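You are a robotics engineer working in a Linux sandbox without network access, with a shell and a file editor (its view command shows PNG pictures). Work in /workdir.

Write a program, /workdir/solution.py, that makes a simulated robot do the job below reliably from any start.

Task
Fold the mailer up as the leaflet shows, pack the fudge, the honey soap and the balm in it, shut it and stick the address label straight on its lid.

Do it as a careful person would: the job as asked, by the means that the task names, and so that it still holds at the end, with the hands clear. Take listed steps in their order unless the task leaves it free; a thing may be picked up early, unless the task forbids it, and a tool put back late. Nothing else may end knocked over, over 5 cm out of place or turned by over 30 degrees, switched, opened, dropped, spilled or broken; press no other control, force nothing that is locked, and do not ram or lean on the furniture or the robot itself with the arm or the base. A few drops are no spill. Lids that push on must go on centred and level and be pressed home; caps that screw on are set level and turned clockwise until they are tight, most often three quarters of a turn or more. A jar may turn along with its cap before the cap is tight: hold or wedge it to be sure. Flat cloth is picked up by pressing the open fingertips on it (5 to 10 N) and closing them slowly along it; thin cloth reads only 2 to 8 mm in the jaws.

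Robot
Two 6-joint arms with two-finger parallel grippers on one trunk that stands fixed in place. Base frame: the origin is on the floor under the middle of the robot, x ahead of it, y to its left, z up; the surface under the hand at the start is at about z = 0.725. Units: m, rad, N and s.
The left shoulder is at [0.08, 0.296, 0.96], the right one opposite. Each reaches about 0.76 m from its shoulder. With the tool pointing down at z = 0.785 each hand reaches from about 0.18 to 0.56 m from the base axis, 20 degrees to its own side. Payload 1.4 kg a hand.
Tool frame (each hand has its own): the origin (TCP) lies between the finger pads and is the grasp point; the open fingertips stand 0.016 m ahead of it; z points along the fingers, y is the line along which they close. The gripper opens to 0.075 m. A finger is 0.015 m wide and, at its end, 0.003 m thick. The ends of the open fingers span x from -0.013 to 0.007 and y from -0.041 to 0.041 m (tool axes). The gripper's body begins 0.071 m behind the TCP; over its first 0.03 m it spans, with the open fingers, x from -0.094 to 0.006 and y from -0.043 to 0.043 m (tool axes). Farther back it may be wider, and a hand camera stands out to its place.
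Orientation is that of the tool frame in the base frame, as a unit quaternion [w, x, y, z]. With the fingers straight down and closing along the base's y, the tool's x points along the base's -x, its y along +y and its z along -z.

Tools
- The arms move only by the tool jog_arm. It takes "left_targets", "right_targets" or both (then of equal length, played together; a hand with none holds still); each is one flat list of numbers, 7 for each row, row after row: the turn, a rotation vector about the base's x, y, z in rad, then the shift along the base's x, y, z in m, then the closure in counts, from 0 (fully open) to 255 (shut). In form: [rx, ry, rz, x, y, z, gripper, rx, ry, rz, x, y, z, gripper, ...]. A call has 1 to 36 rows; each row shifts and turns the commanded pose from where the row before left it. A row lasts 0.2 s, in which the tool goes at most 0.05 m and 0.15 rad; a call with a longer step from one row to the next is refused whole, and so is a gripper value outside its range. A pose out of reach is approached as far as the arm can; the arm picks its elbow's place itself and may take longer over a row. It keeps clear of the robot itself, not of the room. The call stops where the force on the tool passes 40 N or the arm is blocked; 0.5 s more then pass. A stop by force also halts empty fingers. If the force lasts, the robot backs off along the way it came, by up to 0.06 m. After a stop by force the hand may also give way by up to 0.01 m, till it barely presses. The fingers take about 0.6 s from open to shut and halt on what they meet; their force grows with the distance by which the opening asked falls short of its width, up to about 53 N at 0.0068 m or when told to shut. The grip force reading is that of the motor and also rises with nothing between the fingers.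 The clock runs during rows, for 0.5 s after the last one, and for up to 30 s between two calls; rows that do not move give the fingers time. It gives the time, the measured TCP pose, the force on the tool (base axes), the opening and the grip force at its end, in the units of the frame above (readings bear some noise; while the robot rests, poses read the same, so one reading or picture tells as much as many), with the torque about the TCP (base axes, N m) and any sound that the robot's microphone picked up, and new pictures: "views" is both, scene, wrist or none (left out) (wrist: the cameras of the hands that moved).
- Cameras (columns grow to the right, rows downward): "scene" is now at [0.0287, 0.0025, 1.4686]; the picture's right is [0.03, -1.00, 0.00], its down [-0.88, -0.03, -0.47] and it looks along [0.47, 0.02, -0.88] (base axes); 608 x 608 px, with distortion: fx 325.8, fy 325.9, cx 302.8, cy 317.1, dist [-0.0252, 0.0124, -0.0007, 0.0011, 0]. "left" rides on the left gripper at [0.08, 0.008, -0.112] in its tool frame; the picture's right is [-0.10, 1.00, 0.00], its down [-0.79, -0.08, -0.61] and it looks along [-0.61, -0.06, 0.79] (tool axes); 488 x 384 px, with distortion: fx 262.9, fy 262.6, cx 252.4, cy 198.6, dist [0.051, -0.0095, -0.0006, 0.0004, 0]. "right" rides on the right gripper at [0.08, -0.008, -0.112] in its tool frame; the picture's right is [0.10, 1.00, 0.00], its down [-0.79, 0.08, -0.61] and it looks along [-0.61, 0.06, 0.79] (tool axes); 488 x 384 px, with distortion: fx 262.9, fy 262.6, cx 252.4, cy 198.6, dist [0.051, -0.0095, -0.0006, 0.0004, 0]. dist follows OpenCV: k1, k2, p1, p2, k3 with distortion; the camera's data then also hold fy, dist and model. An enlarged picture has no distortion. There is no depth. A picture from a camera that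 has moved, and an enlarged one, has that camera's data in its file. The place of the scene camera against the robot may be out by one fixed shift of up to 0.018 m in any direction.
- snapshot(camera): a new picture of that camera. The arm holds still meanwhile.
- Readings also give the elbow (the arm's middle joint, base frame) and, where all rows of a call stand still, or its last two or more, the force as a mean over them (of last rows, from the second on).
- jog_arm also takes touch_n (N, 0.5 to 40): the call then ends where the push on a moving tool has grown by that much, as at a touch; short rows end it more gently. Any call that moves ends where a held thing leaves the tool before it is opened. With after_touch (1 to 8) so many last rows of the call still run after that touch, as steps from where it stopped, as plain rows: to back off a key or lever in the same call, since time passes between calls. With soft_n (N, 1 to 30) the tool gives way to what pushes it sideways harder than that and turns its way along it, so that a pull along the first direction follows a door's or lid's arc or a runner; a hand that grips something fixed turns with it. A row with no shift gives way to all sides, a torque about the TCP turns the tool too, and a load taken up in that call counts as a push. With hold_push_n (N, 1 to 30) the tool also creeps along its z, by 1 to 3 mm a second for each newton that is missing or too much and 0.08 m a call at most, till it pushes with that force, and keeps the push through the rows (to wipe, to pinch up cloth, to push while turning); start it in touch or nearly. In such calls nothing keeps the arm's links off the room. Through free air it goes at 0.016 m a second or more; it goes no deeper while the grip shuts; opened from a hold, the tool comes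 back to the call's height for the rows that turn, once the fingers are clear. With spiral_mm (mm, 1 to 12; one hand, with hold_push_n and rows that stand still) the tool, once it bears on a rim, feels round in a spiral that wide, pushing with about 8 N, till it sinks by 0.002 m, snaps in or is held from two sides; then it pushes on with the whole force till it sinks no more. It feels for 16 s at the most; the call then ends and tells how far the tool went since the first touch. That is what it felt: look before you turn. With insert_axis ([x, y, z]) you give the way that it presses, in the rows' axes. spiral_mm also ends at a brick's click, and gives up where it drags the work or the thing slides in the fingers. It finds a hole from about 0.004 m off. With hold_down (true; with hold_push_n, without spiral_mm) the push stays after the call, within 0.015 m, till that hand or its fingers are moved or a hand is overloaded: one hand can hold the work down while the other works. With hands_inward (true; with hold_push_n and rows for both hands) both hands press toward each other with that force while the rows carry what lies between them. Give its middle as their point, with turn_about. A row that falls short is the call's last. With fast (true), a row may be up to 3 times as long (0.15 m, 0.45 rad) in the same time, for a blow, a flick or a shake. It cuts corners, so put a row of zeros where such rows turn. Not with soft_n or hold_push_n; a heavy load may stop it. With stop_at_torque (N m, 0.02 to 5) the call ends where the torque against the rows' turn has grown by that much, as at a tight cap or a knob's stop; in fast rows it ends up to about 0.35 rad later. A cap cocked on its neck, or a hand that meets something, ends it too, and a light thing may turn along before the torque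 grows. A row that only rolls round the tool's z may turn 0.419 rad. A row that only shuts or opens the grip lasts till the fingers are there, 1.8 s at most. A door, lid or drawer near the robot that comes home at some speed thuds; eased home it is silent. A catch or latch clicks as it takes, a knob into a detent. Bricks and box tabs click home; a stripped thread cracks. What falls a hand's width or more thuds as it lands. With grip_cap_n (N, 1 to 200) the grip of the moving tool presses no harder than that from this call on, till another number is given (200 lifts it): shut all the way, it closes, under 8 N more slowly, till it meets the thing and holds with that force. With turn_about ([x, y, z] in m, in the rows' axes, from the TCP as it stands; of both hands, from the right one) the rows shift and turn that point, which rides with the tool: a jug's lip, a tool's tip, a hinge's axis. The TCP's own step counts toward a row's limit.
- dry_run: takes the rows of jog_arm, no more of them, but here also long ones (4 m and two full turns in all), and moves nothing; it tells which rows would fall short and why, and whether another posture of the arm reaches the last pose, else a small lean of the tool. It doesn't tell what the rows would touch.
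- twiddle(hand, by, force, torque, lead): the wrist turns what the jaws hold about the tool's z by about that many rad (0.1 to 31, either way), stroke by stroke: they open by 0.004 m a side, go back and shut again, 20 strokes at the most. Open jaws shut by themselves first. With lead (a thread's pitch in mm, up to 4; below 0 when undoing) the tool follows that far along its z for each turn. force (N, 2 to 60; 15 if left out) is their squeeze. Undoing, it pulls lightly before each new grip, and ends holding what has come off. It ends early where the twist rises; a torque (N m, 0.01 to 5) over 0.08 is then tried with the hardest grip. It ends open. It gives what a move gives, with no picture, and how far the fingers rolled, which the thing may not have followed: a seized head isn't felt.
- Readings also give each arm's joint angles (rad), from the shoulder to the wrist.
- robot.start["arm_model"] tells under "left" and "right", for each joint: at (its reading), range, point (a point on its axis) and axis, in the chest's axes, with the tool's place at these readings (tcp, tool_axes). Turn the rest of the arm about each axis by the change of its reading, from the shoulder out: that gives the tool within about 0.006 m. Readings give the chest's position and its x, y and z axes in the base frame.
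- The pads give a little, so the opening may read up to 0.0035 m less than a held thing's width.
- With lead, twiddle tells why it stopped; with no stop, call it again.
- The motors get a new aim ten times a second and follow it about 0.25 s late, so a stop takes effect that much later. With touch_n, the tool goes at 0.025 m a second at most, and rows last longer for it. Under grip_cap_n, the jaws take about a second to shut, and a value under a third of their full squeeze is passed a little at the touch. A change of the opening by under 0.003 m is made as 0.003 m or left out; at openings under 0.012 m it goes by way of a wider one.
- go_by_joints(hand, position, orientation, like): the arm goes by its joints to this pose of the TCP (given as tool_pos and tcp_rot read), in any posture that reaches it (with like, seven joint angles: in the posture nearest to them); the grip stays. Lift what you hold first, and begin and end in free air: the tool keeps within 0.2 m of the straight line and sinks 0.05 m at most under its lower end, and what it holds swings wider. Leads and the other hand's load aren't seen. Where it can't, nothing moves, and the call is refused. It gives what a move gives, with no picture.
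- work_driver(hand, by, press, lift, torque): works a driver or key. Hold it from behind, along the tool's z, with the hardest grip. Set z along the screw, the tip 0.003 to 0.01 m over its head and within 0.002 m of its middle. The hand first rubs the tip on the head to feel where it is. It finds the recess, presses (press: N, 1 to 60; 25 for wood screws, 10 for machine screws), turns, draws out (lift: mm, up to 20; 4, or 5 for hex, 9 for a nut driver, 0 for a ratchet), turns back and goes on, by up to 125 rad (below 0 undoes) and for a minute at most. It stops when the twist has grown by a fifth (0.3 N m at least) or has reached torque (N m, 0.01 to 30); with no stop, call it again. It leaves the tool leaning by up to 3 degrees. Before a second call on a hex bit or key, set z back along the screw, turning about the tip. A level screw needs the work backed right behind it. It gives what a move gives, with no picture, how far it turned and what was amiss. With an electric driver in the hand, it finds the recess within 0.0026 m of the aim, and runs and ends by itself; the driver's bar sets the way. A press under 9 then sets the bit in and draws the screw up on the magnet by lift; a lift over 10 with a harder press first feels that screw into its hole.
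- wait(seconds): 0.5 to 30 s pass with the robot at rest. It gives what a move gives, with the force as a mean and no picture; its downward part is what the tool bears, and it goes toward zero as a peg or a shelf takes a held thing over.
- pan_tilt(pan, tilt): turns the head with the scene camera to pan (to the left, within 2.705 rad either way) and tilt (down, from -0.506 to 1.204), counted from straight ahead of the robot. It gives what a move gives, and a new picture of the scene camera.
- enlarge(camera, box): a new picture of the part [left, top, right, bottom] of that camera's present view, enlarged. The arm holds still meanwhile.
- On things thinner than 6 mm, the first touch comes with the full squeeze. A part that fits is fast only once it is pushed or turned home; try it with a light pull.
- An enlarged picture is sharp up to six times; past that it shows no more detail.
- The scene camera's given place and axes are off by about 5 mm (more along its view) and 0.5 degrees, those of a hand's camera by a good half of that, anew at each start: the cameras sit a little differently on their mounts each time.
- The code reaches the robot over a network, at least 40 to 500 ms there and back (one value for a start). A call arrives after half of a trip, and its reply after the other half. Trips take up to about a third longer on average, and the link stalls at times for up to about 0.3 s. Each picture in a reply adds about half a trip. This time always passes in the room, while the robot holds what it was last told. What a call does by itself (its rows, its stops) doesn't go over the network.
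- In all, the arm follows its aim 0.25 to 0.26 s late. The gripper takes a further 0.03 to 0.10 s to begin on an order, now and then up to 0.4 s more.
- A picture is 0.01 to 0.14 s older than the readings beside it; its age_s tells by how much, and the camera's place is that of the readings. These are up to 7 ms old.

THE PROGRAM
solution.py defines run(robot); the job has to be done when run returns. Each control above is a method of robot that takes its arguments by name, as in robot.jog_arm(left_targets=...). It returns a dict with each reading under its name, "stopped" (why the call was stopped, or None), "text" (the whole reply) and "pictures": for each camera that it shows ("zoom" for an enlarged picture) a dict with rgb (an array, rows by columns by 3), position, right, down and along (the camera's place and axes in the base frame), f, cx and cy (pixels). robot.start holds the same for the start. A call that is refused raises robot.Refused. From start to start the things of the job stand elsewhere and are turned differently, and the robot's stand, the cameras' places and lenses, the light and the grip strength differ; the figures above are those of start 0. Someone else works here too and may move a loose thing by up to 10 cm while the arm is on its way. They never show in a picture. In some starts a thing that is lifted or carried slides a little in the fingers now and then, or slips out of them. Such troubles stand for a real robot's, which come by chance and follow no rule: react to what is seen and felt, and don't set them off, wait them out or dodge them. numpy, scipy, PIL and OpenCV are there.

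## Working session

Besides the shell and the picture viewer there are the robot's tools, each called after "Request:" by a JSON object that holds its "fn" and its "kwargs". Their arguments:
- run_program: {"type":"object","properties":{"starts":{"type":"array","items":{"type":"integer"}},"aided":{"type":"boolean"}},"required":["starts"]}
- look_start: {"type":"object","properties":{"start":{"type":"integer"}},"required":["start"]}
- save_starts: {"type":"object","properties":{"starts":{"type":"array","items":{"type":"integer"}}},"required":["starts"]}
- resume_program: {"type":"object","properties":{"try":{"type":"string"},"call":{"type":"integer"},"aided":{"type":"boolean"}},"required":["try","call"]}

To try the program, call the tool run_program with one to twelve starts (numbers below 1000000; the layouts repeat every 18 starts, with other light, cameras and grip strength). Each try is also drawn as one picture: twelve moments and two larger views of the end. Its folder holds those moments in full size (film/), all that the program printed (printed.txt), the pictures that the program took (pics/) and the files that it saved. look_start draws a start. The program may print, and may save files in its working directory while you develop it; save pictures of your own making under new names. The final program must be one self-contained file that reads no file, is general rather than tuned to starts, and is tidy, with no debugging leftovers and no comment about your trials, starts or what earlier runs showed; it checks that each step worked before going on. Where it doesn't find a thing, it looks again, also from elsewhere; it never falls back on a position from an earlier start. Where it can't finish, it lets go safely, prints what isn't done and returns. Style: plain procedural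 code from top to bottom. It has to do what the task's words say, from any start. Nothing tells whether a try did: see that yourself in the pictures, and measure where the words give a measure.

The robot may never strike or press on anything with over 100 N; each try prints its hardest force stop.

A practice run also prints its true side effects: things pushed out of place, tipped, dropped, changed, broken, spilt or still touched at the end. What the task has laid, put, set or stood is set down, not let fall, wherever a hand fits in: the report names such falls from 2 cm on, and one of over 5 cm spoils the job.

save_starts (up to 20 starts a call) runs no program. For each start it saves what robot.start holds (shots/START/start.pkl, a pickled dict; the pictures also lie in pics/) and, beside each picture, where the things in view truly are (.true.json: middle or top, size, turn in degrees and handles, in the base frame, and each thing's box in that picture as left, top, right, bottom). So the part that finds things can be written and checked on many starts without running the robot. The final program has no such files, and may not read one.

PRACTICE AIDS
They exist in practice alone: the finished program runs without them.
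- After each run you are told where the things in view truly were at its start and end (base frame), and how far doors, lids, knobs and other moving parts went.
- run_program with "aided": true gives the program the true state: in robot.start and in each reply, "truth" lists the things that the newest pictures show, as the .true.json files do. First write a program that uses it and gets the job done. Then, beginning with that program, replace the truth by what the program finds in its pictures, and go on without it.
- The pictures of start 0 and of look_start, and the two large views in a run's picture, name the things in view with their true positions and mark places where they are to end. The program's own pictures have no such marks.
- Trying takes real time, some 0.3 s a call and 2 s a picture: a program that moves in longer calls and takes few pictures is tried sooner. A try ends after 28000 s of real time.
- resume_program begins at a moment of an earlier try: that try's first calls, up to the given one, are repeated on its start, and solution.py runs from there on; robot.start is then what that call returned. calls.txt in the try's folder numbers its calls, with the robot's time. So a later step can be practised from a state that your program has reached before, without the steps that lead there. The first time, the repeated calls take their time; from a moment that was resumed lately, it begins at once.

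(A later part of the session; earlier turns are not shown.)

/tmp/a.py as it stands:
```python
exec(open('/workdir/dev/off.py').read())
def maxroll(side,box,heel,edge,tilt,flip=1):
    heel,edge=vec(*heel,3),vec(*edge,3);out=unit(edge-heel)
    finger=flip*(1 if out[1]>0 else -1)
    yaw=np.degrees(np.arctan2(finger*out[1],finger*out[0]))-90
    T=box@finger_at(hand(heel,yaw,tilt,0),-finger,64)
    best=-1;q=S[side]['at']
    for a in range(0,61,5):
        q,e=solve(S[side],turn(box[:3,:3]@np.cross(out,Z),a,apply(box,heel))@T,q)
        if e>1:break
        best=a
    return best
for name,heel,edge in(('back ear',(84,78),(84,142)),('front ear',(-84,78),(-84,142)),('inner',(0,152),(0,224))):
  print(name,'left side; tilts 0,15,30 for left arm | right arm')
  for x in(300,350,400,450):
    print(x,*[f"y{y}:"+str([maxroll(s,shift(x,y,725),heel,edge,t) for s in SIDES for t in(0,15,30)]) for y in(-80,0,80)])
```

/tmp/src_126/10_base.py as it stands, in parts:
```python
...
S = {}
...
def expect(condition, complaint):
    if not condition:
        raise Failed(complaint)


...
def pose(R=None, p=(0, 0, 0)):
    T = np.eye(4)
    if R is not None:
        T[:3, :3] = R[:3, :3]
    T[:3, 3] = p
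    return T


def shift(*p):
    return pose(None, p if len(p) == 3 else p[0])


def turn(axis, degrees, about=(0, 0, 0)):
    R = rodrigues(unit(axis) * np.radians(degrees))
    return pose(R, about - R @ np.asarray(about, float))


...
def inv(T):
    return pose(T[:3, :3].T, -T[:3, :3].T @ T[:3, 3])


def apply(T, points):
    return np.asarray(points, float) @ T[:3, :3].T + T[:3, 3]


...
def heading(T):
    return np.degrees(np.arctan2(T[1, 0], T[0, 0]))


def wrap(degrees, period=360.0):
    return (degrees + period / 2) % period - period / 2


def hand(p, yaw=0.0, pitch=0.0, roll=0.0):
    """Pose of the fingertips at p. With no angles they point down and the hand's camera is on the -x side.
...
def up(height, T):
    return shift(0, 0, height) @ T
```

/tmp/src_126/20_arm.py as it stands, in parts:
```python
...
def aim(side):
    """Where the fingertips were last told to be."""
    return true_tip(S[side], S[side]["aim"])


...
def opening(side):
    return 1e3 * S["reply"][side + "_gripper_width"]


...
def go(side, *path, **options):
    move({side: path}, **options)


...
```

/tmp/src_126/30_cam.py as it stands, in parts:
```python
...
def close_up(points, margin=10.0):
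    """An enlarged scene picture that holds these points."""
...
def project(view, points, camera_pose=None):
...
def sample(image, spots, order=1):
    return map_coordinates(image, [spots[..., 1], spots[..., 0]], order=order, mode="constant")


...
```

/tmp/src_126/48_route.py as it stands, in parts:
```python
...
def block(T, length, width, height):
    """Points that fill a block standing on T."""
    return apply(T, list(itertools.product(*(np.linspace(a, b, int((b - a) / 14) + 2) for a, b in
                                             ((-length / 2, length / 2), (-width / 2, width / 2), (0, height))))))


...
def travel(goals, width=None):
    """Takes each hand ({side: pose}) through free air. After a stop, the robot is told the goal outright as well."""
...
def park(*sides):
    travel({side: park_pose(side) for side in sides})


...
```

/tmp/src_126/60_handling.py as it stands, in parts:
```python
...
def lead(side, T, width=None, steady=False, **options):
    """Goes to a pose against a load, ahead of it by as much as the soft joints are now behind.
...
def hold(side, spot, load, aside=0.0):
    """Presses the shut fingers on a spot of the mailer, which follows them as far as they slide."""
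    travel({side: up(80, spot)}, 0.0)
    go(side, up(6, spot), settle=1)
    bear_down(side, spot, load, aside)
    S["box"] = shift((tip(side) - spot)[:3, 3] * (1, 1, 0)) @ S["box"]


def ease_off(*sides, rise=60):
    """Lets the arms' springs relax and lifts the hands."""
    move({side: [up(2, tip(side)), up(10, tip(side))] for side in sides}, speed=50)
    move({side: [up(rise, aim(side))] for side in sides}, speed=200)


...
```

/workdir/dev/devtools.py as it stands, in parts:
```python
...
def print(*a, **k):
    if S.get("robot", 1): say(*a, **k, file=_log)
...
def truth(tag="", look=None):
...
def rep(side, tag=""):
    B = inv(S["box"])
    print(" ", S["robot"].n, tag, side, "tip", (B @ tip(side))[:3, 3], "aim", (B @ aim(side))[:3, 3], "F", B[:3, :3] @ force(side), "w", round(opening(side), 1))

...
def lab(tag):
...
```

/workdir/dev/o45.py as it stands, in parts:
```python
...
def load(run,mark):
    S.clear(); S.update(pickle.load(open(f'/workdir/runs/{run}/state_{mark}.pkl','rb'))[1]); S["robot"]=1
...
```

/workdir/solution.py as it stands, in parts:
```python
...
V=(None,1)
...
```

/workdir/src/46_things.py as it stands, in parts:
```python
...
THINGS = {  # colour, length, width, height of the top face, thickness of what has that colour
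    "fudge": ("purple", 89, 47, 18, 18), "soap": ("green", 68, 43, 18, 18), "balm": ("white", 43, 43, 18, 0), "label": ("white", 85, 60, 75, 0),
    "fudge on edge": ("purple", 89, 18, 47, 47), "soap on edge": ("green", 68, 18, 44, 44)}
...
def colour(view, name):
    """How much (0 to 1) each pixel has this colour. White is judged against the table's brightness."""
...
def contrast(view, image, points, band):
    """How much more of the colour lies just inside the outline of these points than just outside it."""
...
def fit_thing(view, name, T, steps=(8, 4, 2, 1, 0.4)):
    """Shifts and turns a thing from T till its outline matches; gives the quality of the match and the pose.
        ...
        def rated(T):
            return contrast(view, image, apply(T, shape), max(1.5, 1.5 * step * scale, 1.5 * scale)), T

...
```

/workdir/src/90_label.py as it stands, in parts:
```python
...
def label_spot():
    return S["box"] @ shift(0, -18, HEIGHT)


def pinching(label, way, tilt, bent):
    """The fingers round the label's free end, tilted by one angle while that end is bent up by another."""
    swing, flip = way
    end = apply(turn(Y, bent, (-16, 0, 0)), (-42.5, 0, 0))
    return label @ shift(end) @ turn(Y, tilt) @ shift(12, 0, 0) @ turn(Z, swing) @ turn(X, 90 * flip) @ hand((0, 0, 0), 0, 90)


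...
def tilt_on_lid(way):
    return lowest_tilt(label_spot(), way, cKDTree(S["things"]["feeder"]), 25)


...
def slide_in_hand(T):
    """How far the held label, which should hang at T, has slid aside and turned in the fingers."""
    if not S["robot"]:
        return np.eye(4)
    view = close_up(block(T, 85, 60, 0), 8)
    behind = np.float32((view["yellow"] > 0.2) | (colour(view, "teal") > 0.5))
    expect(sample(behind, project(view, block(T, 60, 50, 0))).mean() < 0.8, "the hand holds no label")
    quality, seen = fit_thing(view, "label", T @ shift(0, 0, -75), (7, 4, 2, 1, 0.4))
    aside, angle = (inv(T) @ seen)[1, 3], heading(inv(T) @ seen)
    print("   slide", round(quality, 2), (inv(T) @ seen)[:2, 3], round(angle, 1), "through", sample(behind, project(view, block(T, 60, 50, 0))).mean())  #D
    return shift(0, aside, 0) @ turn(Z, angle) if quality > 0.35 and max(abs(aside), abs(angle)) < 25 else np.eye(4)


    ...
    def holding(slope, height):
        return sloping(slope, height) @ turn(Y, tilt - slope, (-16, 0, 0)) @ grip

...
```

```bash
cd /workdir && cp -r src /tmp/src_132 && cat dev/e.sh && dev/e.sh <<'E'
rep('''def fit_thing(view, name, T, steps=(8, 4, 2, 1, 0.4)):
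    """Shifts and turns a thing from T till its outline matches; gives the quality of the match and the pose.

    A hand's camera is near enough to tell its distance as well.
    """''','''def fit_thing(view, name, T, steps=(8, 4, 2, 1, 0.4), hinge=None):
    """Shifts and turns a thing from T till its outline matches; gives the quality of the match and the pose.

    A hand's camera is near enough to tell its distance as well. A thing that is held at a hinge may droop about it.
    """''')
rep('''        best = max((rated(T @ turn(Z, a)) for a in range(0, 180''','''        tries += [turn(axis, s * step, hinge) for s in (1, -1) for axis in (Y, Z) if hinge]
        best = max((rated(T @ turn(Z, a)) for a in range(0, 180''')
rep('''    lab("around")  #D
    go("right", *[(pinching(label, way, tilt, tilt * s), width * (1 - s)) for s in (0.25, 0.5, 0.75, 1)], settle=3, grip_cap_n=200)
    go("right", up(55, pinching(label, way, tilt, tilt)), speed=40, settle=1)
    lab("lifted")  #D
    S["way"] = way
''','''    lab("around")  #D
    S["way"] = way
    go("right", *[(pinching(label, way, tilt, tilt * s), width * (1 - s)) for s in (0.25, 0.5, 0.75, 1)], settle=3, grip_cap_n=200)
    go("right", *[up(rise, pinching(label, way, tilt, tilt)) for rise in (55, 75)], speed=40, settle=1)
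    lab("lifted")  #D
''')
rep('''((0, 0), (30, 0), (35, 60), (0, 55))''','''((0, 0), (30, 0), (35, 60), (0, 75))''')
rep('''    quality, seen = fit_thing(view, "label", T @ shift(0, 0, -75), (7, 4, 2, 1, 0.4))
''','''    quality, seen = fit_thing(view, "label", T @ shift(0, 0, -75), (7, 4, 2, 1, 0.4), hinge=(-30, 0, 75))
    seen = seen @ shift(0, 0, 75); pickle.dump((view, T, S["box"], S["robot"].fresh), open("slide%d.pkl" % S["robot"].n, "wb"))  #D
''')
rep('''    travel({"right": holding(droop, 20)})
    S["way"] = None
''','''    S["right"]["load"] = [(*apply(inv(grip) @ turn(Y, 7, (-16, 0, 0)), (u, v, 0)), 13) for u in (-10, 12, 34) for v in (-22, 0, 22)]
    travel({"right": holding(droop, 35)})
    S["right"]["load"], S["way"] = [], None
''')
rep('''        if not S["way"]:
            if rehearse''','''        if not S["way"] or opening("right") > 2:
            if rehearse''')
rep('''    S["left"]["load"] = []
    away =''','''    S["left"]["load"], S["right"]["load"] = [], []
    away =''')
E
sed -i 's/    seen = seen @ shift(0, 0, 75); pickle.dump/    pickle.dump/; s/    aside, angle = (inv(T) @ seen)\[1, 3\], heading(inv(T) @ seen)/    slide = inv(T) @ seen @ shift(0, 0, 75)\n    aside, angle = slide[1, 3], heading(slide)/; s/round(quality, 2), (inv(T) @ seen)\[:2, 3\], round(angle, 1), "through"/round(quality, 2), slide[:3, 3], round(angle, 1), "through"/' src/90_label.py; grep -n "def slide_in_hand" -A16 src/90_label.py | cut -c1-200; cat src/50_start.py | cut -c1-220; ls -d runs/129* runs/130*
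```

```text
#!/bin/bash
# e.sh < edits : runs an edit script
(echo "import sys; sys.path.insert(0,'/workdir/dev'); from ed import *"; cat) | python -
73:def slide_in_hand(T):
74-    """How far the held label, which should hang at T, has slid aside and turned in the fingers."""
75-    if not S["robot"]:
76-        return np.eye(4)
77-    view = close_up(block(T, 85, 60, 0), 8)
78-    behind = np.float32((view["yellow"] > 0.2) | (colour(view, "teal") > 0.5))
79-    expect(sample(behind, project(view, block(T, 60, 50, 0))).mean() < 0.8, "the hand holds no label")
80-    quality, seen = fit_thing(view, "label", T @ shift(0, 0, -75), (7, 4, 2, 1, 0.4), hinge=(-30, 0, 75))
81-    pickle.dump((view, T, S["box"], S["robot"].fresh), open("slide%d.pkl" % S["robot"].n, "wb"))  #D
82-    slide = inv(T) @ seen @ shift(0, 0, 75)
83-    aside, angle = slide[1, 3], heading(slide)
84-    print("   slide", round(quality, 2), slide[:3, 3], round(angle, 1), "through", sample(behind, project(view, block(T, 60, 50, 0))).mean())  #D
85-    return shift(0, aside, 0) @ turn(Z, angle) if quality > 0.35 and max(abs(aside), abs(angle)) < 25 else np.eye(4)
86-
87-
88-def lay_label(way):
89-    """Lays the label on the lid, far end first. The left hand pins it while the right one lets go."""


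# ---------------------------------------------------------------- getting ready

def find(name):
    """Looks for a thing, if need be with the head turned and with the nearer hand's camera, and notes the room it takes."""
    side = "right" if name == "label" else "left"
    T = spot_thing(snapshot("scene"), name)
    for x, y, z, yaw, pitch, pan in ((180, 600, 1060, 30, 35, 0.3), (430, 330, 930, 0, 0, -0.2), (280, 340, 930, 30, 0, 0.5)):
        if T is None:
            travel({side: hand((x, SIGN[side] * y, z), SIGN[side] * yaw, pitch)})
            T = spot_thing(turned_head(SIGN[side] * pan), name)
            turned_head(0)
        if T is None:
            T = spot_thing(snapshot(side), name)
    expect(T is not None, f"the {name} was not found")
    quality, closer = fit_thing(close_up(apply(T, shape_of(name)), 20), name, T, (4, 2, 1, 0.4))
    T = closer if quality > 0.5 else T
    if name == "label":
        T = T @ turn(Z, wrap(heading(T), 180) - heading(T))
        S["things"].update(feeder=block(T @ shift(39, 0, 0), 116, 120, 75), label=block(T @ shift(-30, 0, 66), 25, 60, 9))
    else:
        S["things"][name] = block(T, *GOODS[name][:2], 18)
    S["seen"][name] = T
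    print("   found", name, T[:2, 3], round(heading(T)), round(quality, 2))  #D
    return T


def turned_head(pan):
    S["reply"] = S["robot"].pan_tilt(pan=S["head"][0] + pan, tilt=S["head"][1])
    return view_of(S["reply"]["pictures"]["scene"], "scene")


def begin(robot):
    """Parks the arms and finds everything. The flat blank sets the frame in which all is measured."""
    S.update(robot=robot, reply=robot.start, head=robot.start["head pan, tilt"], scene=np.eye(4), angles={}, firm=set(), things={}, seen={},
             clicks=0, inside=set(), way=None, **{side: read_arm(robot.start, side) for side in SIDES})
    move({side: [(park_pose(side), 0.0)] for side in SIDES}, speed=220)
    for _ in range(3):
        S["overview"] = snapshot("scene")
        S["box"] = search_blank(S["overview"])
        if S["box"] is not None:
            view = close_up(apply(S["box"], edge_points(RIM)[0]), 15)
            if found := locate_camera(view, S["box"], (20, 12, 8, 5, 3, 3)):
                break
    else:
        raise Failed("the flat mailer was not found")
    S["scene"], S["overview"]["pose"] = found[0] @ inv(view["pose"]), found[0]
    survey_table(S["overview"])
    for name in (*GOODS, "label"):
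        find(name)


VIEWS = [(0, 0, 0), (-60, 0, 0), (-110, 0, 0), (-90, 0, 35), (-40, -30, 0), (0, 0, -45), (0, 30, 0), (0, 0, 40), (50, 0, -35), (70, 0, 0),
         (40, -25, 0), (0, 15, -20)]


def calibrate(side, views):
    """Looks at the flat blank from these yaws, pitches and rolls, to learn where the hand truly is."""
    arm, sign = S[side], SIGN[side]
    tree, blank, known = cKDTree(np.vstack(list(S["things"].values()))), S["box"], (list(arm["views"]), arm["error"])
    for yaw, pitch, roll in views:
        eye = hand((0, 0, 0), sign * yaw, pitch, sign * roll) @ arm["eye"]
        for (u, v), far in itertools.product(((20, 30), (110, 40), (0, 110), (-30, 0)), (260, 300, 220, 340)):
            T = pose(eye, apply(S["box"], (u, sign * v, 0)) - far * eye[:3, :3] @ unit((0, -0.25, 1))) @ inv(arm["eye"])
            q = posture(side, T) if T[2, 3] > TABLE + 100 else None
            if q is not None and ease(side, q) > 4 and room(side, q, 0.0, tree) > 35:
                travel({side: T}, 0.0)
                view = snapshot(side)
                if found := locate_camera(view, S["box"]):
                    arm["views"].append((view["joints"], *found))
                    fit_arm(side)
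                break
    print(side, len(arm["views"]), np.round(np.degrees(arm["error"][:9]), 2), np.round(arm["error"][9:12], 1), np.round(arm["error"][15:], 1))  #D
    park(side)
    locate_mailer()
    print("   blank", np.round(gap(blank, S["box"]), 1))  #D
    if max(gap(blank, S["box"])) > 3:
        arm["views"], arm["error"] = known
        raise Failed("the mailer has been moved")
    S["box"] = blank
    expect(len(arm["views"]) >= 4, f"the {side} hand's camera did not make out the mailer")
runs/129_start20
runs/129_start32
runs/129_start34
runs/129_start35
runs/129_start45
runs/129_start48
runs/130_start36
runs/130_start37
runs/130_start38
runs/130_start39
runs/130_start40
runs/130_start41
runs/130_start42
runs/130_start43
runs/130_start44
runs/130_start46
runs/130_start47
runs/130_start52
```

```bash
cd /workdir && cat dev/build.py | cut -c1-200; cat dev/r.py; V='(None,2)' python dev/build.py r 130_start52 shut 130_start41 shut 129_start35 shut 129_start48 shut 129_start34 shut 130_start43 shut; df -h /workdir | tail -1
```

```text
#!/usr/bin/env python3
"""build.py EXPERIMENT [RUN MARK]  -> solution.py"""
import os,sys,glob,pickle,zlib,base64
src=''.join(open(f).read() for f in sorted(glob.glob('/workdir/src/*.py')))
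if sys.argv[1]=='final': open('/workdir/solution.py','w').write(''.join(l for l in src.splitlines(True) if not l.rstrip().endswith('#D')));sys.exit()
src+=open('/workdir/dev/devtools.py').read()
if len(sys.argv)>2:
    B=[]
    for run,mark in zip(sys.argv[2::2],sys.argv[3::2]):
        d=glob.glob(f'/workdir/runs/{run}*')[0]
        b=open(f'{d}/state_{mark}.pkl','rb').read();B.append(base64.b64encode(zlib.compress(b)));print('resume',d.split('/')[-1],'call',pickle.loads(b)[0])
    src+='STATE=%r\n'%B
src+='V=%s\n'%os.environ.get('V','None')
src+=open(f'/workdir/dev/{sys.argv[1]}.py').read()
compile(src,'s','exec')
open('/workdir/solution.py','w').write(src)
import symtable, builtins
def undefined(src):
    top=symtable.symtable(src,'s','exec'); known={s.get_name() for s in top.get_symbols() if s.is_assigned() or s.is_imported() or s.is_namespace()}|set(dir(builtins))|{'STATE'}
    def walk(t):
        for s in t.get_symbols():
            if s.is_global() and s.is_referenced() and s.get_name() not in known: print('UNDEFINED',s.get_name(),'in',t.get_name())
        for c in t.get_children(): walk(c)
    walk(top)
undefined(src)
def run(robot):
    restore(robot)
    drive(S["at"], *(V or ()))
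resume 130_start52 call 598
resume 130_start41 call 669
resume 129_start35 call 600
resume 129_start48 call 621
resume 129_start34 call 619
resume 130_start43 call 571
/dev/vda        252G  6.4G   75G   8% /
```

Request:
{"fn": "resume_program", "kwargs": {"try": "130_start52", "call": 598, "aided": true}}

```text
start 52: the program ran to its end; ended at 1121 s after 65 calls; force stops 0; side effects: none; picture: runs/133_start52/film.png
truly, at the start (base frame, m): mailer middle [0.351, -0.007, 0.726], turned -115.0 degrees; fudge middle [0.506, 0.279, 0.734], turned 34.0 degrees; mailer inside top [0.355, -0.008, 0.728], turned -115.0 degrees; honey soap middle [0.253, 0.307, 0.734], turned 83.0 degrees; balm middle [0.331, 0.482, 0.734], turned 98.0 degrees; address label middle [0.372, -0.367, 0.8], turned -74.0 degrees; label feeder middle [0.41, -0.356, 0.762], turned -74.0 degrees; mailer left inner wall middle [0.434, 0.169, 0.726], turned to 0.0 degrees (shut 90.0, open 0.0); mailer left wall top middle [0.419, 0.138, 0.726], turned to 0.0 degrees (shut 90.0, open 0.0); mailer left front ear middle [0.322, 0.134, 0.726], turned to -0.0 degrees (shut 90.0, open 0.0); mailer left outer wall middle [0.404, 0.106, 0.726], turned to -0.0 degrees (shut 90.0, open 0.0); mailer left back ear middle [0.478, 0.06, 0.726], turned to 0.0 degrees (shut 90.0, open 0.0); mailer right lid wing middle [0.464, -0.176, 0.726], turned to 0.0 degrees (shut 90.0, open 0.0); mailer right inner wall middle [0.268, -0.182, 0.726], turned to 0.0 degrees (shut 90.0, open 0.0); mailer right back ear middle [0.381, -0.148, 0.726], turned to 0.0 degrees (shut 90.0, open 0.0); mailer right wall top middle [0.283, -0.151, 0.726], turned to 0.0 degrees (shut 90.0, open 0.0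)
truly, at the end (base frame, m): mailer middle [0.375, -0.061, 0.726], turned -81.0 degrees; address label middle [0.381, -0.086, 0.79], turned -79.0 degrees; label feeder middle [0.41, -0.356, 0.762], turned -74.0 degrees; mailer right wall top middle [0.389, -0.15, 0.789], turned to 90.7 degrees (shut 90.0, open 0.0); mailer right front ear middle [0.357, -0.155, 0.757], turned to 89.5 degrees (shut 90.0, open 0.0); mailer right outer wall middle [0.389, -0.153, 0.758], turned to 89.6 degrees (shut 90.0, open 0.0); mailer right inner wall middle [0.388, -0.146, 0.758], turned to 88.6 degrees (shut 90.0, open 0.0); mailer right lid wing middle [0.388, -0.14, 0.764], turned to 95.0 degrees (shut 90.0, open 0.0)
truly, parts that move: mailer left inner wall turns from 90 (shut) to 0 (open) degrees: 0 at the start, 0 to 92.7 on the way, 92.7 at the end; mailer left wall top turns from 90 (shut) to 0 (open) degrees: 0 at the start, 0 to 86.6 on the way, 86.6 at the end; mailer left front ear turns from 90 (shut) to 0 (open) degrees: -0 at the start, -0 to 89.5 on the way, 89.5 at the end; mailer left outer wall turns from 90 (shut) to 0 (open) degrees: -0 at the start, -0 to 89.6 on the way, 89.6 at the end; mailer left back ear turns from 90 (shut) to 0 (open) degrees: 0 at the start, 0 to 0 on the way, 0 at the end; mailer right lid wing turns from 90 (shut) to 0 (open) degrees: 0 at the start, 0 to 95.1 on the way, 95 at the end; mailer right inner wall turns from 90 (shut) to 0 (open) degrees: 0 at the start, 0 to 88.6 on the way, 88.6 at the end; mailer right back ear turns from 90 (shut) to 0 (open) degrees: 0 at the start, 0 to 0 on the way, 0 at the end
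ALL DONE
```

Request:
{"fn": "resume_program", "kwargs": {"try": "129_start35", "call": 600, "aided": true}}

```text
start 35: the program ran to its end; ended at 1190 s after 64 calls; force stops 0; side effects: none; picture: runs/134_start35/film.png
truly, at the start (base frame, m): mailer middle [0.371, 0.065, 0.726], turned -106.0 degrees; fudge middle [0.63, 0.26, 0.734], turned 62.0 degrees; mailer inside top [0.375, 0.064, 0.728], turned -106.0 degrees; honey soap middle [0.499, 0.432, 0.734], turned 93.0 degrees; balm middle [0.287, 0.353, 0.734], turned 31.0 degrees; address label middle [0.368, -0.361, 0.8], turned -88.0 degrees; label feeder middle [0.408, -0.36, 0.762], turned -88.0 degrees; mailer left front ear middle [0.32, 0.2, 0.726], turned to -0.0 degrees (shut 90.0, open 0.0); mailer left wall top middle [0.416, 0.219, 0.726], turned to 0.0 degrees (shut 90.0, open 0.0); mailer left inner wall middle [0.425, 0.252, 0.726], turned to 0.0 degrees (shut 90.0, open 0.0); mailer left outer wall middle [0.406, 0.185, 0.726], turned to -0.0 degrees (shut 90.0, open 0.0); mailer front wall middle [0.287, 0.09, 0.726], turned to 0.0 degrees (shut 90.0, open 0.0); mailer left back ear middle [0.487, 0.152, 0.726], turned to 0.0 degrees (shut 90.0, open 0.0); mailer right inner wall middle [0.317, -0.121, 0.726], turned to 0.0 degrees (shut 90.0, open 0.0); mailer back wall middle [0.456, 0.041, 0.726], turned to -0.0 degrees (shut 90.0, open 0.0); mailer right front ear middle [0.256, -0.021, 0.726], turned to -0.0 degrees (shut 90.0, open 0.0)
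truly, at the end (base frame, m): mailer middle [0.411, 0.007, 0.726], turned -87.0 degrees; fudge middle [0.417, -0.04, 0.737], turned 5.0 degrees; mailer inside top [0.415, 0.007, 0.728], turned -87.0 degrees; honey soap middle [0.418, 0.009, 0.737], turned 7.0 degrees; balm middle [0.414, 0.057, 0.737], turned -114.0 degrees; address label middle [0.415, -0.013, 0.789], turned -86.0 degrees; label feeder middle [0.408, -0.36, 0.762], turned -88.0 degrees
truly, parts that move: mailer left front ear turns from 90 (shut) to 0 (open) degrees: -0 at the start, -5.3 to 149.7 on the way, 89.5 at the end; mailer left wall top turns from 90 (shut) to 0 (open) degrees: 0 at the start, 0 to 97.3 on the way, 90 at the end; mailer left inner wall turns from 90 (shut) to 0 (open) degrees: 0 at the start, -0.1 to 107.4 on the way, 89.4 at the end; mailer left outer wall turns from 90 (shut) to 0 (open) degrees: -0 at the start, -0 to 90.4 on the way, 89.6 at the end; mailer front wall turns from 90 (shut) to 0 (open) degrees: 0 at the start, 0 to 137.5 on the way, 89.4 at the end; mailer left back ear turns from 90 (shut) to 0 (open) degrees: 0 at the start, -43.4 to 150.5 on the way, 89.5 at the end; mailer right inner wall turns from 90 (shut) to 0 (open) degrees: 0 at the start, -0.1 to 109.2 on the way, 87.4 at the end; mailer back wall turns from 90 (shut) to 0 (open) degrees: -0 at the start, -0.1 to 152.6 on the way, 90.9 at the end
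ALL DONE
```

Request:
{"fn": "resume_program", "kwargs": {"try": "129_start48", "call": 621, "aided": true}}

```text
start 48: the program ran to its end; ended at 1335 s after 82 calls; force stops 0; side effects: none; picture: runs/135_start48/film.png
truly, at the start (base frame, m): mailer middle [0.326, -0.001, 0.726], turned -81.0 degrees; fudge middle [0.499, 0.432, 0.734], turned 77.0 degrees; mailer inside top [0.33, 0.0, 0.728], turned -81.0 degrees; honey soap middle [0.437, 0.315, 0.734], turned 29.0 degrees; balm middle [0.325, 0.306, 0.734], turned -103.0 degrees; address label middle [0.389, -0.358, 0.8], turned -53.0 degrees; mailer front wall middle [0.24, -0.014, 0.726], turned to -0.0 degrees (shut 90.0, open 0.0); mailer right front ear middle [0.258, -0.128, 0.726], turned to -0.0 degrees (shut 90.0, open 0.0); mailer right outer wall middle [0.345, -0.124, 0.726], turned to -0.0 degrees (shut 90.0, open 0.0); mailer back wall middle [0.413, 0.013, 0.726], turned to -0.0 degrees (shut 90.0, open 0.0); mailer left front ear middle [0.223, 0.1, 0.726], turned to -0.0 degrees (shut 90.0, open 0.0); mailer right wall top middle [0.351, -0.159, 0.726], turned to 0.0 degrees (shut 90.0, open 0.0); mailer left outer wall middle [0.307, 0.123, 0.726], turned to -0.0 degrees (shut 90.0, open 0.0); mailer right back ear middle [0.43, -0.101, 0.726], turned to 0.0 degrees (shut 90.0, open 0.0); mailer right inner wall middle [0.356, -0.193, 0.726], turned to 0.0 degrees (shut 90.0, open 0.0); mailer left wall top middle [0.302, 0.157, 0.726], turned to 0.0 degrees (shut 90.0, open 0.0)
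truly, at the end (base frame, m): mailer middle [0.423, -0.004, 0.726], turned -87.0 degrees; fudge middle [0.431, -0.051, 0.737], turned 5.0 degrees; mailer inside top [0.427, -0.004, 0.728], turned -87.0 degrees; honey soap middle [0.425, -0.003, 0.737], turned 6.0 degrees; balm middle [0.425, 0.046, 0.737], turned -159.0 degrees; address label middle [0.426, -0.027, 0.79], turned -87.0 degrees; label feeder middle [0.421, -0.334, 0.762], turned -53.0 degrees
truly, parts that move: mailer front wall turns from 90 (shut) to 0 (open) degrees: -0 at the start, -0 to 138.6 on the way, 89.4 at the end; mailer right front ear turns from 90 (shut) to 0 (open) degrees: -0 at the start, -7.6 to 150.9 on the way, 89.5 at the end; mailer right outer wall turns from 90 (shut) to 0 (open) degrees: -0 at the start, -0.1 to 90.4 on the way, 89.6 at the end; mailer back wall turns from 90 (shut) to 0 (open) degrees: -0 at the start, -0.1 to 152.8 on the way, 91 at the end; mailer left front ear turns from 90 (shut) to 0 (open) degrees: -0 at the start, -7.6 to 149 on the way, 89.5 at the end; mailer right wall top turns from 90 (shut) to 0 (open) degrees: 0 at the start, 0 to 99.4 on the way, 91.8 at the end; mailer left outer wall turns from 90 (shut) to 0 (open) degrees: -0 at the start, -0 to 90.4 on the way, 89.6 at the end; mailer right back ear turns from 90 (shut) to 0 (open) degrees: 0 at the start, -27.9 to 147.5 on the way, 89.5 at the end
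ALL DONE
```

Request:
{"fn": "resume_program", "kwargs": {"try": "130_start41", "call": 669, "aided": true}}

```text
start 41: the program ran to its end; ended at 1289 s after 57 calls; force stops 0; side effects: none; picture: runs/136_start41/film.png
truly, at the start (base frame, m): mailer middle [0.306, -0.028, 0.726], turned -120.0 degrees; fudge middle [0.445, 0.267, 0.734], turned 16.0 degrees; mailer inside top [0.309, -0.03, 0.728], turned -120.0 degrees; honey soap middle [0.288, 0.272, 0.734], turned 141.0 degrees; balm middle [0.5, 0.152, 0.734], turned 79.0 degrees; address label middle [0.359, -0.339, 0.8], turned -110.0 degrees; mailer back wall middle [0.382, -0.072, 0.726], turned to -0.0 degrees (shut 90.0, open 0.0); mailer right back ear middle [0.323, -0.171, 0.726], turned to 0.0 degrees (shut 90.0, open 0.0); mailer right outer wall middle [0.243, -0.137, 0.726], turned to -0.0 degrees (shut 90.0, open 0.0); mailer front wall middle [0.23, 0.016, 0.726], turned to 0.0 degrees (shut 90.0, open 0.0); mailer lid middle [0.457, -0.116, 0.726], turned to -0.0 degrees (shut 90.0, open 0.0); mailer right wall top middle [0.226, -0.167, 0.726], turned to 0.0 degrees (shut 90.0, open 0.0); mailer left back ear middle [0.438, 0.028, 0.726], turned to 0.0 degrees (shut 90.0, open 0.0); mailer left outer wall middle [0.368, 0.08, 0.726], turned to -0.0 degrees (shut 90.0, open 0.0); mailer right front ear middle [0.173, -0.084, 0.726], turned to -0.0 degrees (shut 90.0, open 0.0); mailer right lid wing middle [0.404, -0.207, 0.726], turned to 0.0 degrees (shut 90.0, open 0.0)
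truly, at the end (base frame, m): mailer middle [0.385, 0.041, 0.726], turned -90.0 degrees; address label middle [0.389, 0.022, 0.789], turned -90.0 degrees; label feeder middle [0.397, -0.353, 0.762], turned -110.0 degrees; mailer left wall top middle [0.385, 0.132, 0.79], turned to 88.6 degrees (shut 90.0, open 0.0); mailer left front ear middle [0.353, 0.131, 0.757], turned to 89.5 degrees (shut 90.0, open 0.0); mailer left outer wall middle [0.385, 0.135, 0.758], turned to 89.6 degrees (shut 90.0, open 0.0); mailer left inner wall middle [0.385, 0.128, 0.759], turned to 90.7 degrees (shut 90.0, open 0.0); mailer left lid wing middle [0.386, 0.122, 0.764], turned to 94.2 degrees (shut 90.0, open 0.0)
truly, parts that move: mailer back wall turns from 90 (shut) to 0 (open) degrees: -0 at the start, -0 to 91.2 on the way, 91.1 at the end; mailer right back ear turns from 90 (shut) to 0 (open) degrees: 0 at the start, 0 to 0 on the way, 0 at the end; mailer right outer wall turns from 90 (shut) to 0 (open) degrees: -0 at the start, -0 to 89.6 on the way, 89.6 at the end; mailer front wall turns from 90 (shut) to 0 (open) degrees: 0 at the start, 0 to 89.3 on the way, 89.3 at the end; mailer lid turns from 90 (shut) to 0 (open) degrees: -0 at the start, -0 to 91.3 on the way, 91.3 at the end; mailer right wall top turns from 90 (shut) to 0 (open) degrees: 0 at the start, 0 to 91.8 on the way, 91.7 at the end; mailer left back ear turns from 90 (shut) to 0 (open) degrees: 0 at the start, 0 to 0 on the way, 0 at the end; mailer left outer wall turns from 90 (shut) to 0 (open) degrees: -0 at the start, -0 to 89.6 on the way, 89.6 at the end
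ALL DONE
```

```bash
cd /workdir; for d in runs/13[3-6]*; do echo == $d; grep -E "place|hover|LAB|slide|on lid|Could|SHORT|stop|detour|in hand|sits" $d/log.txt | cut -c1-170; done
```

```text
== runs/133_start52
   hover label 0.78 [-7.8 -1.5  7.9] 1.5 (30, 1) 40 45
   hover label 0.76 [-7.  -1.6  7.3] 0.6 (30, 1) 40 45
     in hand [-10.1  28.5  17.5] q [-49.4  40.3 119.9  33.4  37.    5. ] lag 0.9
   LAB 610 around [-0.3  1.8  1.5] 48.6 (array([ -51.6, -302.8,   75.5]), 8, 0, [0.799, 0.801])
     in hand [-21.   -2.4  27.4] q [-48.2  25.1 116.7  50.6  35.8   6.8] lag 1.6
   LAB 613 lifted [ 1.6 -0.6 -2.4] 0.4 (array([ -53. , -305.6,  136.5]), 6, 45, [0.831, 0.89])
   detour right (0, 0, 60) (0, 1) 33 22
   slide 0.58 [-8.9 -1.6  1.1] -1.0 through 0.0051056296
     in hand [-20.   -2.   27.2] q [ 19.3   7.8 155.2 -36.1  68.1 102.8] lag 1.3
   LAB 618 above [-0.5 -0.1  2.2] 0.4 (array([ 18.2, -21.7, 106.5]), -2, 50, [0.799, 0.864])
   slide 0.57 [-20.7   3.8   0.8] -5.4 through 0.0
     in hand [-19.   -2.5  26.5] q [ 18.8   8.6 155.  -36.3  66.8 102.4] lag 1.5
   LAB 621 above [-2.2  0.   1.5] 0.4 (array([ 16.3, -20.5, 105.5]), -1, 51, [0.797, 0.863])
   LAB 628 pinned [-0.3  0.   2.7] 0.4 (array([  5.4, -26. ,  73.5]), 3, 2, [0.788, 0.81])
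   LAB 636 left [ 1.3 -0.9  0.6] 8.6 (array([  2. , -25.6,  65.5]), 2, 2, [0.788, 0.792])
   LAB 661 pressed [0.6 0.5 0.1] 8.6 (array([  2. , -25.6,  65.5]), 2, 2, [0.788, 0.792])
   on lid 0.89 [ 2.  -6.1] 2.4
== runs/134_start35
   hover label 0.46 [ 1.3 -2.3 -0.9] 0.0 (15, 1) 40 25
     in hand [-6.5 25.9 18.4] q [-45.9  21.6 156.2 -23.8  43.1  44.3] lag 1.1
   LAB 607 around [-0.4  0.9  0.8] 48.4 (array([ -62.2, -365.2,   75.5]), -1, 0, [0.799, 0.801])
     in hand [-12.   -5.3  31.5] q [-44.4  -4.1 150.    6.9  43.7  46.2] lag 0.7
   LAB 610 lifted [ 0.7  0.6 -2.1] 0.2 (array([ -66.2, -365. ,  133.5]), -3, 45, [0.829, 0.888])
   detour right (0, 0, 60) (0, 1) 30 22
   slide 0.7 [ 0.8 -2.9 -0.2] -1.5 through 0.0
     in hand [-14.   -5.4  30.5] q [ 44.8  30.1 152.3 -65.2 111.5 105.7] lag 2.1
   LAB 615 above [-0.2 -0.8  2.7] 0.2 (array([  6.8, -23.4,  93.5]), -2, 32, [0.796, 0.841])
   slide 0.81 [-1.6  0.   1. ] -0.9 through 0.0
     in hand [-11.4  -3.9  30.2] q [ 44.3  30.2 152.1 -65.3 110.5 105.7] lag 2.0
   LAB 618 above [-1.6 -1.   2.1] 0.2 (array([  7.9, -20.4,  95.5]), -1, 32, [0.798, 0.842])
   LAB 624 pinned [ 1.9 -1.2  2. ] 0.2 (array([  3.9, -20.2,  70.5]), 0, 2, [0.788, 0.801])
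   [SHORT] 626 right row 5 (row 5: the arm would meet the robot's body; short by 0.004 m and 0.0 rad)
   LAB 633 left [ 1.5 -2.4  1.4] 8.4 (array([  2.9, -20.2,  64.5]), 1, 2, [0.788, 0.791])
   LAB 662 pressed [ 0.4 -1.2  0.3] 8.4 (array([  2.9, -20.2,  64.5]), 1, 2, [0.788, 0.791])
   on lid 0.88 [2.6 0. ] 0.6
== runs/135_start48
  place [419.4  -0.3   5. ] 0.0 staying inf 72 []
   hover label 0.67 [-7.8 -2.6  7.6] 0.9 (30, 1) 25 40
   hover label 0.85 [-6.7 -1.2  7.5] 0.0 (15, 1) 35 30
     in hand [-6.1 24.6 20.4] q [-44.8  41.3 114.6  35.6  35.1  -8.9] lag 2.8
   LAB 646 around [-0.9 -0.5 -1.6] 44.0 (array([ -52.5, -351.7,   75.5]), 34, 0, [0.799, 0.801])
     in hand [-10.5  -6.6  30.6] q [-44.1  27.6 111.2  51.4  33.9  -7.2] lag 1.6
   LAB 649 lifted [ 0.3 -0.1 -1.6] 0.2 (array([ -52.7, -355.7,  135.5]), 32, 40, [0.833, 0.887])
   detour right (0, 0, 120) (0, 1) 27 22
   slide 0.67 [ 0.8 -2.8 -0.5] -3.0 through 0.0
     in hand [-12.3  -4.6  29. ] q [ 42.9  22.7 152.5 -57.9 109.7 109. ] lag 1.7
   LAB 654 above [ 0.1  0.3 -0.2] 0.2 (array([  7.8, -22.4,  97.5]), -3, 36, [0.796, 0.847])
   slide 0.77 [ 7.4  2.2 -1.4] -0.2 through 0.0
     in hand [-10.8  -3.7  29.6] q [ 41.1  23.3 152.9 -60.  105.1 108.4] lag 1.2
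   LAB 657 above [-0.5  1.2  2. ] 0.2 (array([  8.1, -17.4,  98.5]), 0, 36, [0.799, 0.848])
   LAB 663 pinned [1.3 0.4 0.9] 0.2 (array([  2.8, -22.2,  71.5]), 0, 2, [0.789, 0.804])
   LAB 671 left [ 0.   0.6 -1.5] 8.5 (array([  1.8, -23.1,  65.5]), 0, 2, [0.788, 0.791])
   LAB 701 pressed [-0.2  1.   0.5] 8.5 (array([  1.8, -23.1,  65.5]), 0, 2, [0.788, 0.791])
   on lid 0.89 [ 1.2 -3. ] -0.0
== runs/136_start41
   hover label 0.74 [-5.4 -2.8  6. ] 0.0 (-15, -1) 45 35
     in hand [ -4.1 -30.5  17.5] q [ 25.6  17.4 155.5 -14.2 130.  -46.2] lag 1.4
   LAB 676 around [ 1.7  0.8 -2. ] 55.5 (array([ -26. , -380. ,   75.5]), -20, 0, [0.799, 0.801])
     in hand [-6.5  1.6 34.5] q [ 24.3  -5.3 147.   16.  130.  -48. ] lag 1.7
   LAB 679 lifted [ 0.7 -0.6 -0.8] 0.4 (array([ -29. , -380. ,  133.5]), -19, 50, [0.825, 0.89])
   slide 0.45 [14.9 -3.3 -1.2] 1.5 through 0.0
     in hand [-4.3  4.  33.6] q [ 66.   47.5  84.3  40.8 144.2 -20. ] lag 1.9
   LAB 684 above [-0.1 -1.9  0.1] 0.4 (array([ 12. , -23. , 101.5]), 1, 41, [0.799, 0.854])
   slide 0.43 [7.5 0.6 0. ] 0.5 through 0.0
     in hand [-4.2  3.9 33.4] q [ 66.1  49.6  80.8  43.7 144.6 -18.6] lag 2.5
   LAB 687 above [ 0.  -4.6  0.8] 0.4 (array([ 13. , -19. , 100.5]), 1, 41, [0.798, 0.853])
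   LAB 693 pinned [-0.5 -2.1  0.8] 0.4 (array([  6. , -19. ,  72.5]), 0, 2, [0.788, 0.805])
   LAB 701 left [ 1.5 -1.6  0.7] 8.4 (array([  3. , -19. ,  64.5]), 0, 2, [0.787, 0.791])
   LAB 724 pressed [ 1.5 -0.4 -0.6] 8.4 (array([  4. , -19. ,  64.5]), 0, 2, [0.787, 0.791])
   on lid 0.85 [2.6 0.4] 0.0
```

```bash
cd /workdir && cat > dev/o54.py <<'E'
exec(open('/workdir/dev/off.py').read())
def true_pose(t): return shift(1e3 * np.array(t["centre"])) @ turn(Z, t["yaw"])
def search(view,T,moves,steps=(7,4,2,1,.4)):
    shape,image=np.array([(42.5,30,0),(42.5,-30,0),(-42.5,-30,0),(-42.5,30,0)]),colour(view,"white")
    scale = np.linalg.norm(np.diff(project(view, apply(T, [(0, 0, 0), (0, 1, 0)])), axis=0))
    for step in steps:
        rated=lambda T:(contrast(view, image, apply(T, shape), max(1.5, 1.5 * step * scale, 1.5 * scale)), T)
        best=rated(T)
        while (better := max((rated(best[1] @ m(s*step)) for m in moves for s in (1,-1)), key=lambda f: f[0]))[0] > best[0] + 1e-4: best = better
        T=best[1]
    return best
H=(-30,0,0)
mx,my,mz=[lambda s,a=a:shift(s*a) for a in (X,Y,Z)]
ry,rz=lambda s:turn(Y,s,H),lambda s:turn(Z,s,H)
ry2=lambda s:turn(Y,s,(42,0,0))
ims=[]
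for f in sorted(glob.glob('/workdir/runs/*/slide*.pkl')):
    view,T,box,F=pickle.load(open(f,'rb'))
    t=F.get("address label"); 
    L=true_pose(t)@turn(Z,90)
    c=np.cos(np.radians(t["tilt"]))
    s=f"{f[14:26]} true {apply(inv(T),L[:3,3])} {wrap(heading(L)-heading(box),180):5.1f} |"
    for moves,steps in (((my,ry,rz),(7,4,2,1,.4)),((my,mz,ry,rz),(7,4,2,1,.4)),((my,mz,ry,rz),(4,2,1,.4))):
        q,P=search(view,T,moves,steps); D=inv(T)@P
        s+=f" {q:.2f} {D[:3,3]} {heading(D):5.1f} |"
    print(s)
    im=view["rgb"].astype(np.uint8).copy()
    for A,col in ((T,(0,0,255)),(P,(255,0,0))):
        cv2.polylines(im,[np.int32(project(view,apply(A,[(42.5,30,0),(42.5,-30,0),(-42.5,-30,0),(-42.5,30,0)])))],True,col,1)
    ims.append(cv2.resize(im,(500,500))[130:370])
ims+=[0*ims[0]]*(-len(ims)%3)
cv2.imwrite('/workdir/pics/m.png',np.vstack([np.hstack(ims[i:i+3]) for i in range(0,len(ims),3)])[...,::-1])
E
python dev/o54.py
```

```text
133_start52/ true [ 6.7 -0.3  3.4]  -3.4 | 0.42 [-0.1 -2.   0.8]  -3.0 | 0.76 [0.3 0.6 3.2]  -6.4 | 0.73 [-0.1 -1.6  3.2]  -3.0 |
133_start52/ true [6.4 1.  1.4]  -2.4 | 0.44 [1.2 4.8 0. ] -11.6 | 0.44 [1.2 4.8 0. ] -11.6 | 0.49 [ 0. -0.  0.]  -1.2 |
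134_start35/ true [-2.1  1.9 -7.5]  -3.2 | 0.69 [-0.1 -2.7 -0.2]  -1.4 | 0.71 [-0.1 -2.7  0.2]  -1.4 | 0.71 [-0.  -2.7  0.2]  -1.4 |
134_start35/ true [-2.2  4.8 -5.2]  -2.2 | 0.75 [-0.  -0.1  0.7]  -1.0 | 0.81 [ 0.  -0.1  0. ]  -1.0 | 0.81 [ 0.  -0.1  0. ]  -1.0 |
135_start48/ true [ 3.2 -4.4 -2.9]  -3.1 | 0.65 [-0.  -2.9 -0.5]  -2.4 | 0.63 [-0.  -2.7 -1. ]  -2.8 | 0.63 [-0.  -2.7 -1. ]  -2.8 |
135_start48/ true [ 2.8  0.6 -2. ]  -0.1 | 0.64 [-0.   2.2 -0.2]   0.4 | 0.64 [-0.   2.2 -0.2]   0.4 | 0.64 [-0.   2.2 -0.2]   0.4 |
136_start41/ true [ 1.7  3.2 -2.7]   0.7 | 0.41 [-0.1 -3.2  0.7]   0.4 | 0.39 [-0.1 -2.6  1.8]  -1.2 | 0.39 [-0.1 -2.6  1.8]  -1.2 |
136_start41/ true [ 3.1  7.2 -2.8]   0.7 | 0.40 [-0.   0.4  1. ]   0.0 | 0.43 [-0.   0.2  2.4]   0.4 | 0.43 [-0.   0.2  2.4]   0.4 |
```

View /workdir/pics/m.png

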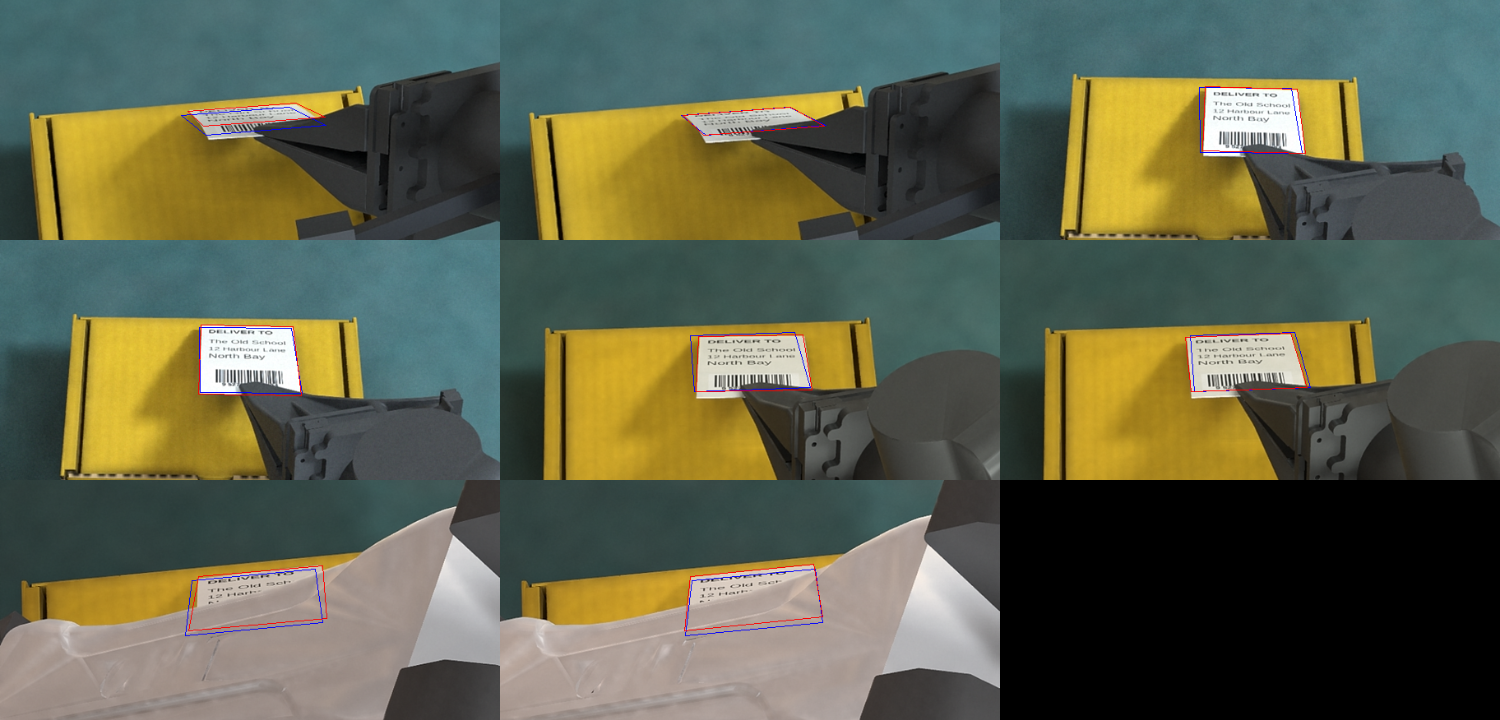

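```bash
cd /workdir && dev/e.sh <<'E'
rep('''    "fudge on edge": ("purple", 89, 18, 47, 47), "soap on edge": ("green", 68, 18, 44, 44)}''',
'''    "fudge on edge": ("purple", 89, 18, 47, 47), "soap on edge": ("green", 68, 18, 44, 44), "label's far end": ("white", 55, 60, 75, 0)}''')
rep('''        axes = [X, Y] + [unit''','''        axes = [Z if hinge else X, Y] + [unit''')
cut('def slide_in_hand(T):','def press_label','''def slide_in_hand(T, name, hinge=None):
    """How far the held label, which should be at T, has slid aside and turned in the fingers, going by the named part of it."""
    if not S["robot"]:
        return np.eye(4)
    view, part = close_up(block(T, 85, 60, 0), 8), shift((85 - THINGS[name][1]) / 2, 0, -75)
    behind = np.float32((view["yellow"] > 0.2) | (colour(view, "teal") > 0.5))
    expect(sample(behind, project(view, block(T, 60, 50, 0))).mean() < 0.8, "the hand holds no label")
    quality, seen = fit_thing(view, name, T @ part, (4, 2, 1, 0.4), hinge)
    pickle.dump((view, T, S["box"], S["robot"].truth), open("slide%d.pkl" % S["robot"].n, "wb"))  #D
    slide = inv(T) @ seen @ inv(part)
    aside, angle = slide[1, 3], heading(slide)
    print("   slide", round(quality, 2), slide[:3, 3], round(angle, 1))  #D
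    return shift(0, aside, 0) @ turn(Z, angle) if quality > 0.4 and max(abs(aside), abs(angle)) < 25 else np.eye(4)


def lay_label(way):
    """Lays the label on the lid, far end first, and anew if it lies askew. The left hand pins it while the right one lets go."""
    def sloping(slope, height):
        return spot @ shift(42.5, 0, height) @ turn(Y, slope) @ shift(-42.5, 0, 0)

    def holding(slope, height):
        return sloping(slope, height) @ turn(Y, tilt - slope, (-16, 0, 0)) @ grip

    spot, tilt, grip = label_spot(), tilt_on_lid(way), pinching(np.eye(4), way, 0, 0)
    expect(tilt < np.inf, "the lid is out of reach")
    droop = tilt + 7
    S["right"]["load"] = [(*apply(inv(grip) @ turn(Y, 7, (-16, 0, 0)), (u, v, 0)), 13) for u in (-10, 12, 34) for v in (-22, 0, 22)]
    travel({"right": holding(droop, 35)})
    S["right"]["load"], S["way"] = [], None
    lead("right", holding(droop, 10), settle=1)
    slide = slide_in_hand(sloping(droop, 10), "label", hinge=(-30, 0, 75))
    lab("above")  #D
    if S["robot"] and V[2:]: slide = slide @ shift(0, V[2], 0) @ turn(Z, V[3])  #D
    for again in range(3):
        if again:
            go("right", *[holding(s, 0) for s in np.linspace(1, droop, 5)], holding(droop, 10), speed=25)
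        grip = inv(slide) @ grip
        for height in (10, 6):
            lead("right", holding(droop, height), settle=1)
        go("right", *[holding(s, 0) for s in np.linspace(droop, 1, 5)], speed=25, settle=1)
        slide = slide_in_hand(spot, "label's far end")
        lab("flat"); truth()  #D
        if abs(slide[1, 3]) < 8 and abs(heading(slide)) < 3.5:
            break
    hold("left", spot @ hand((24, 3, 0), -75, 32, -18), 8)
    lab("pinned")  #D
    go("right", 8.0, settle=2)
    go("right", shift(-25 * spot[:3, 0]) @ aim("right"), speed=20, settle=1)
    ease_off("left", rise=20)
    park("left")
    go("right", up(60, shift(-10 * spot[:3, 0]) @ aim("right")))
    park("right")
    lab("left")  #D


''')
E
sed -i 's/drive(S\["at"\], \*(V or ()))/drive(S["at"], *(V or ())[:2])/' dev/r.py; cat dev/a.py; V='(None,2,8,-8)' python dev/build.py r 130_start52 shut 130_start41 shut 129_start35 shut 129_start48 shut
```

```text
def run(robot):
    robot = Counting(robot, 0)
    robot.truth.update({t["name"]: t for t in robot.start.get("truth", [])})
    begin(robot)
    drive(None, *(V or ()))
resume 130_start52 call 598
resume 130_start41 call 669
resume 129_start35 call 600
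resume 129_start48 call 621
```

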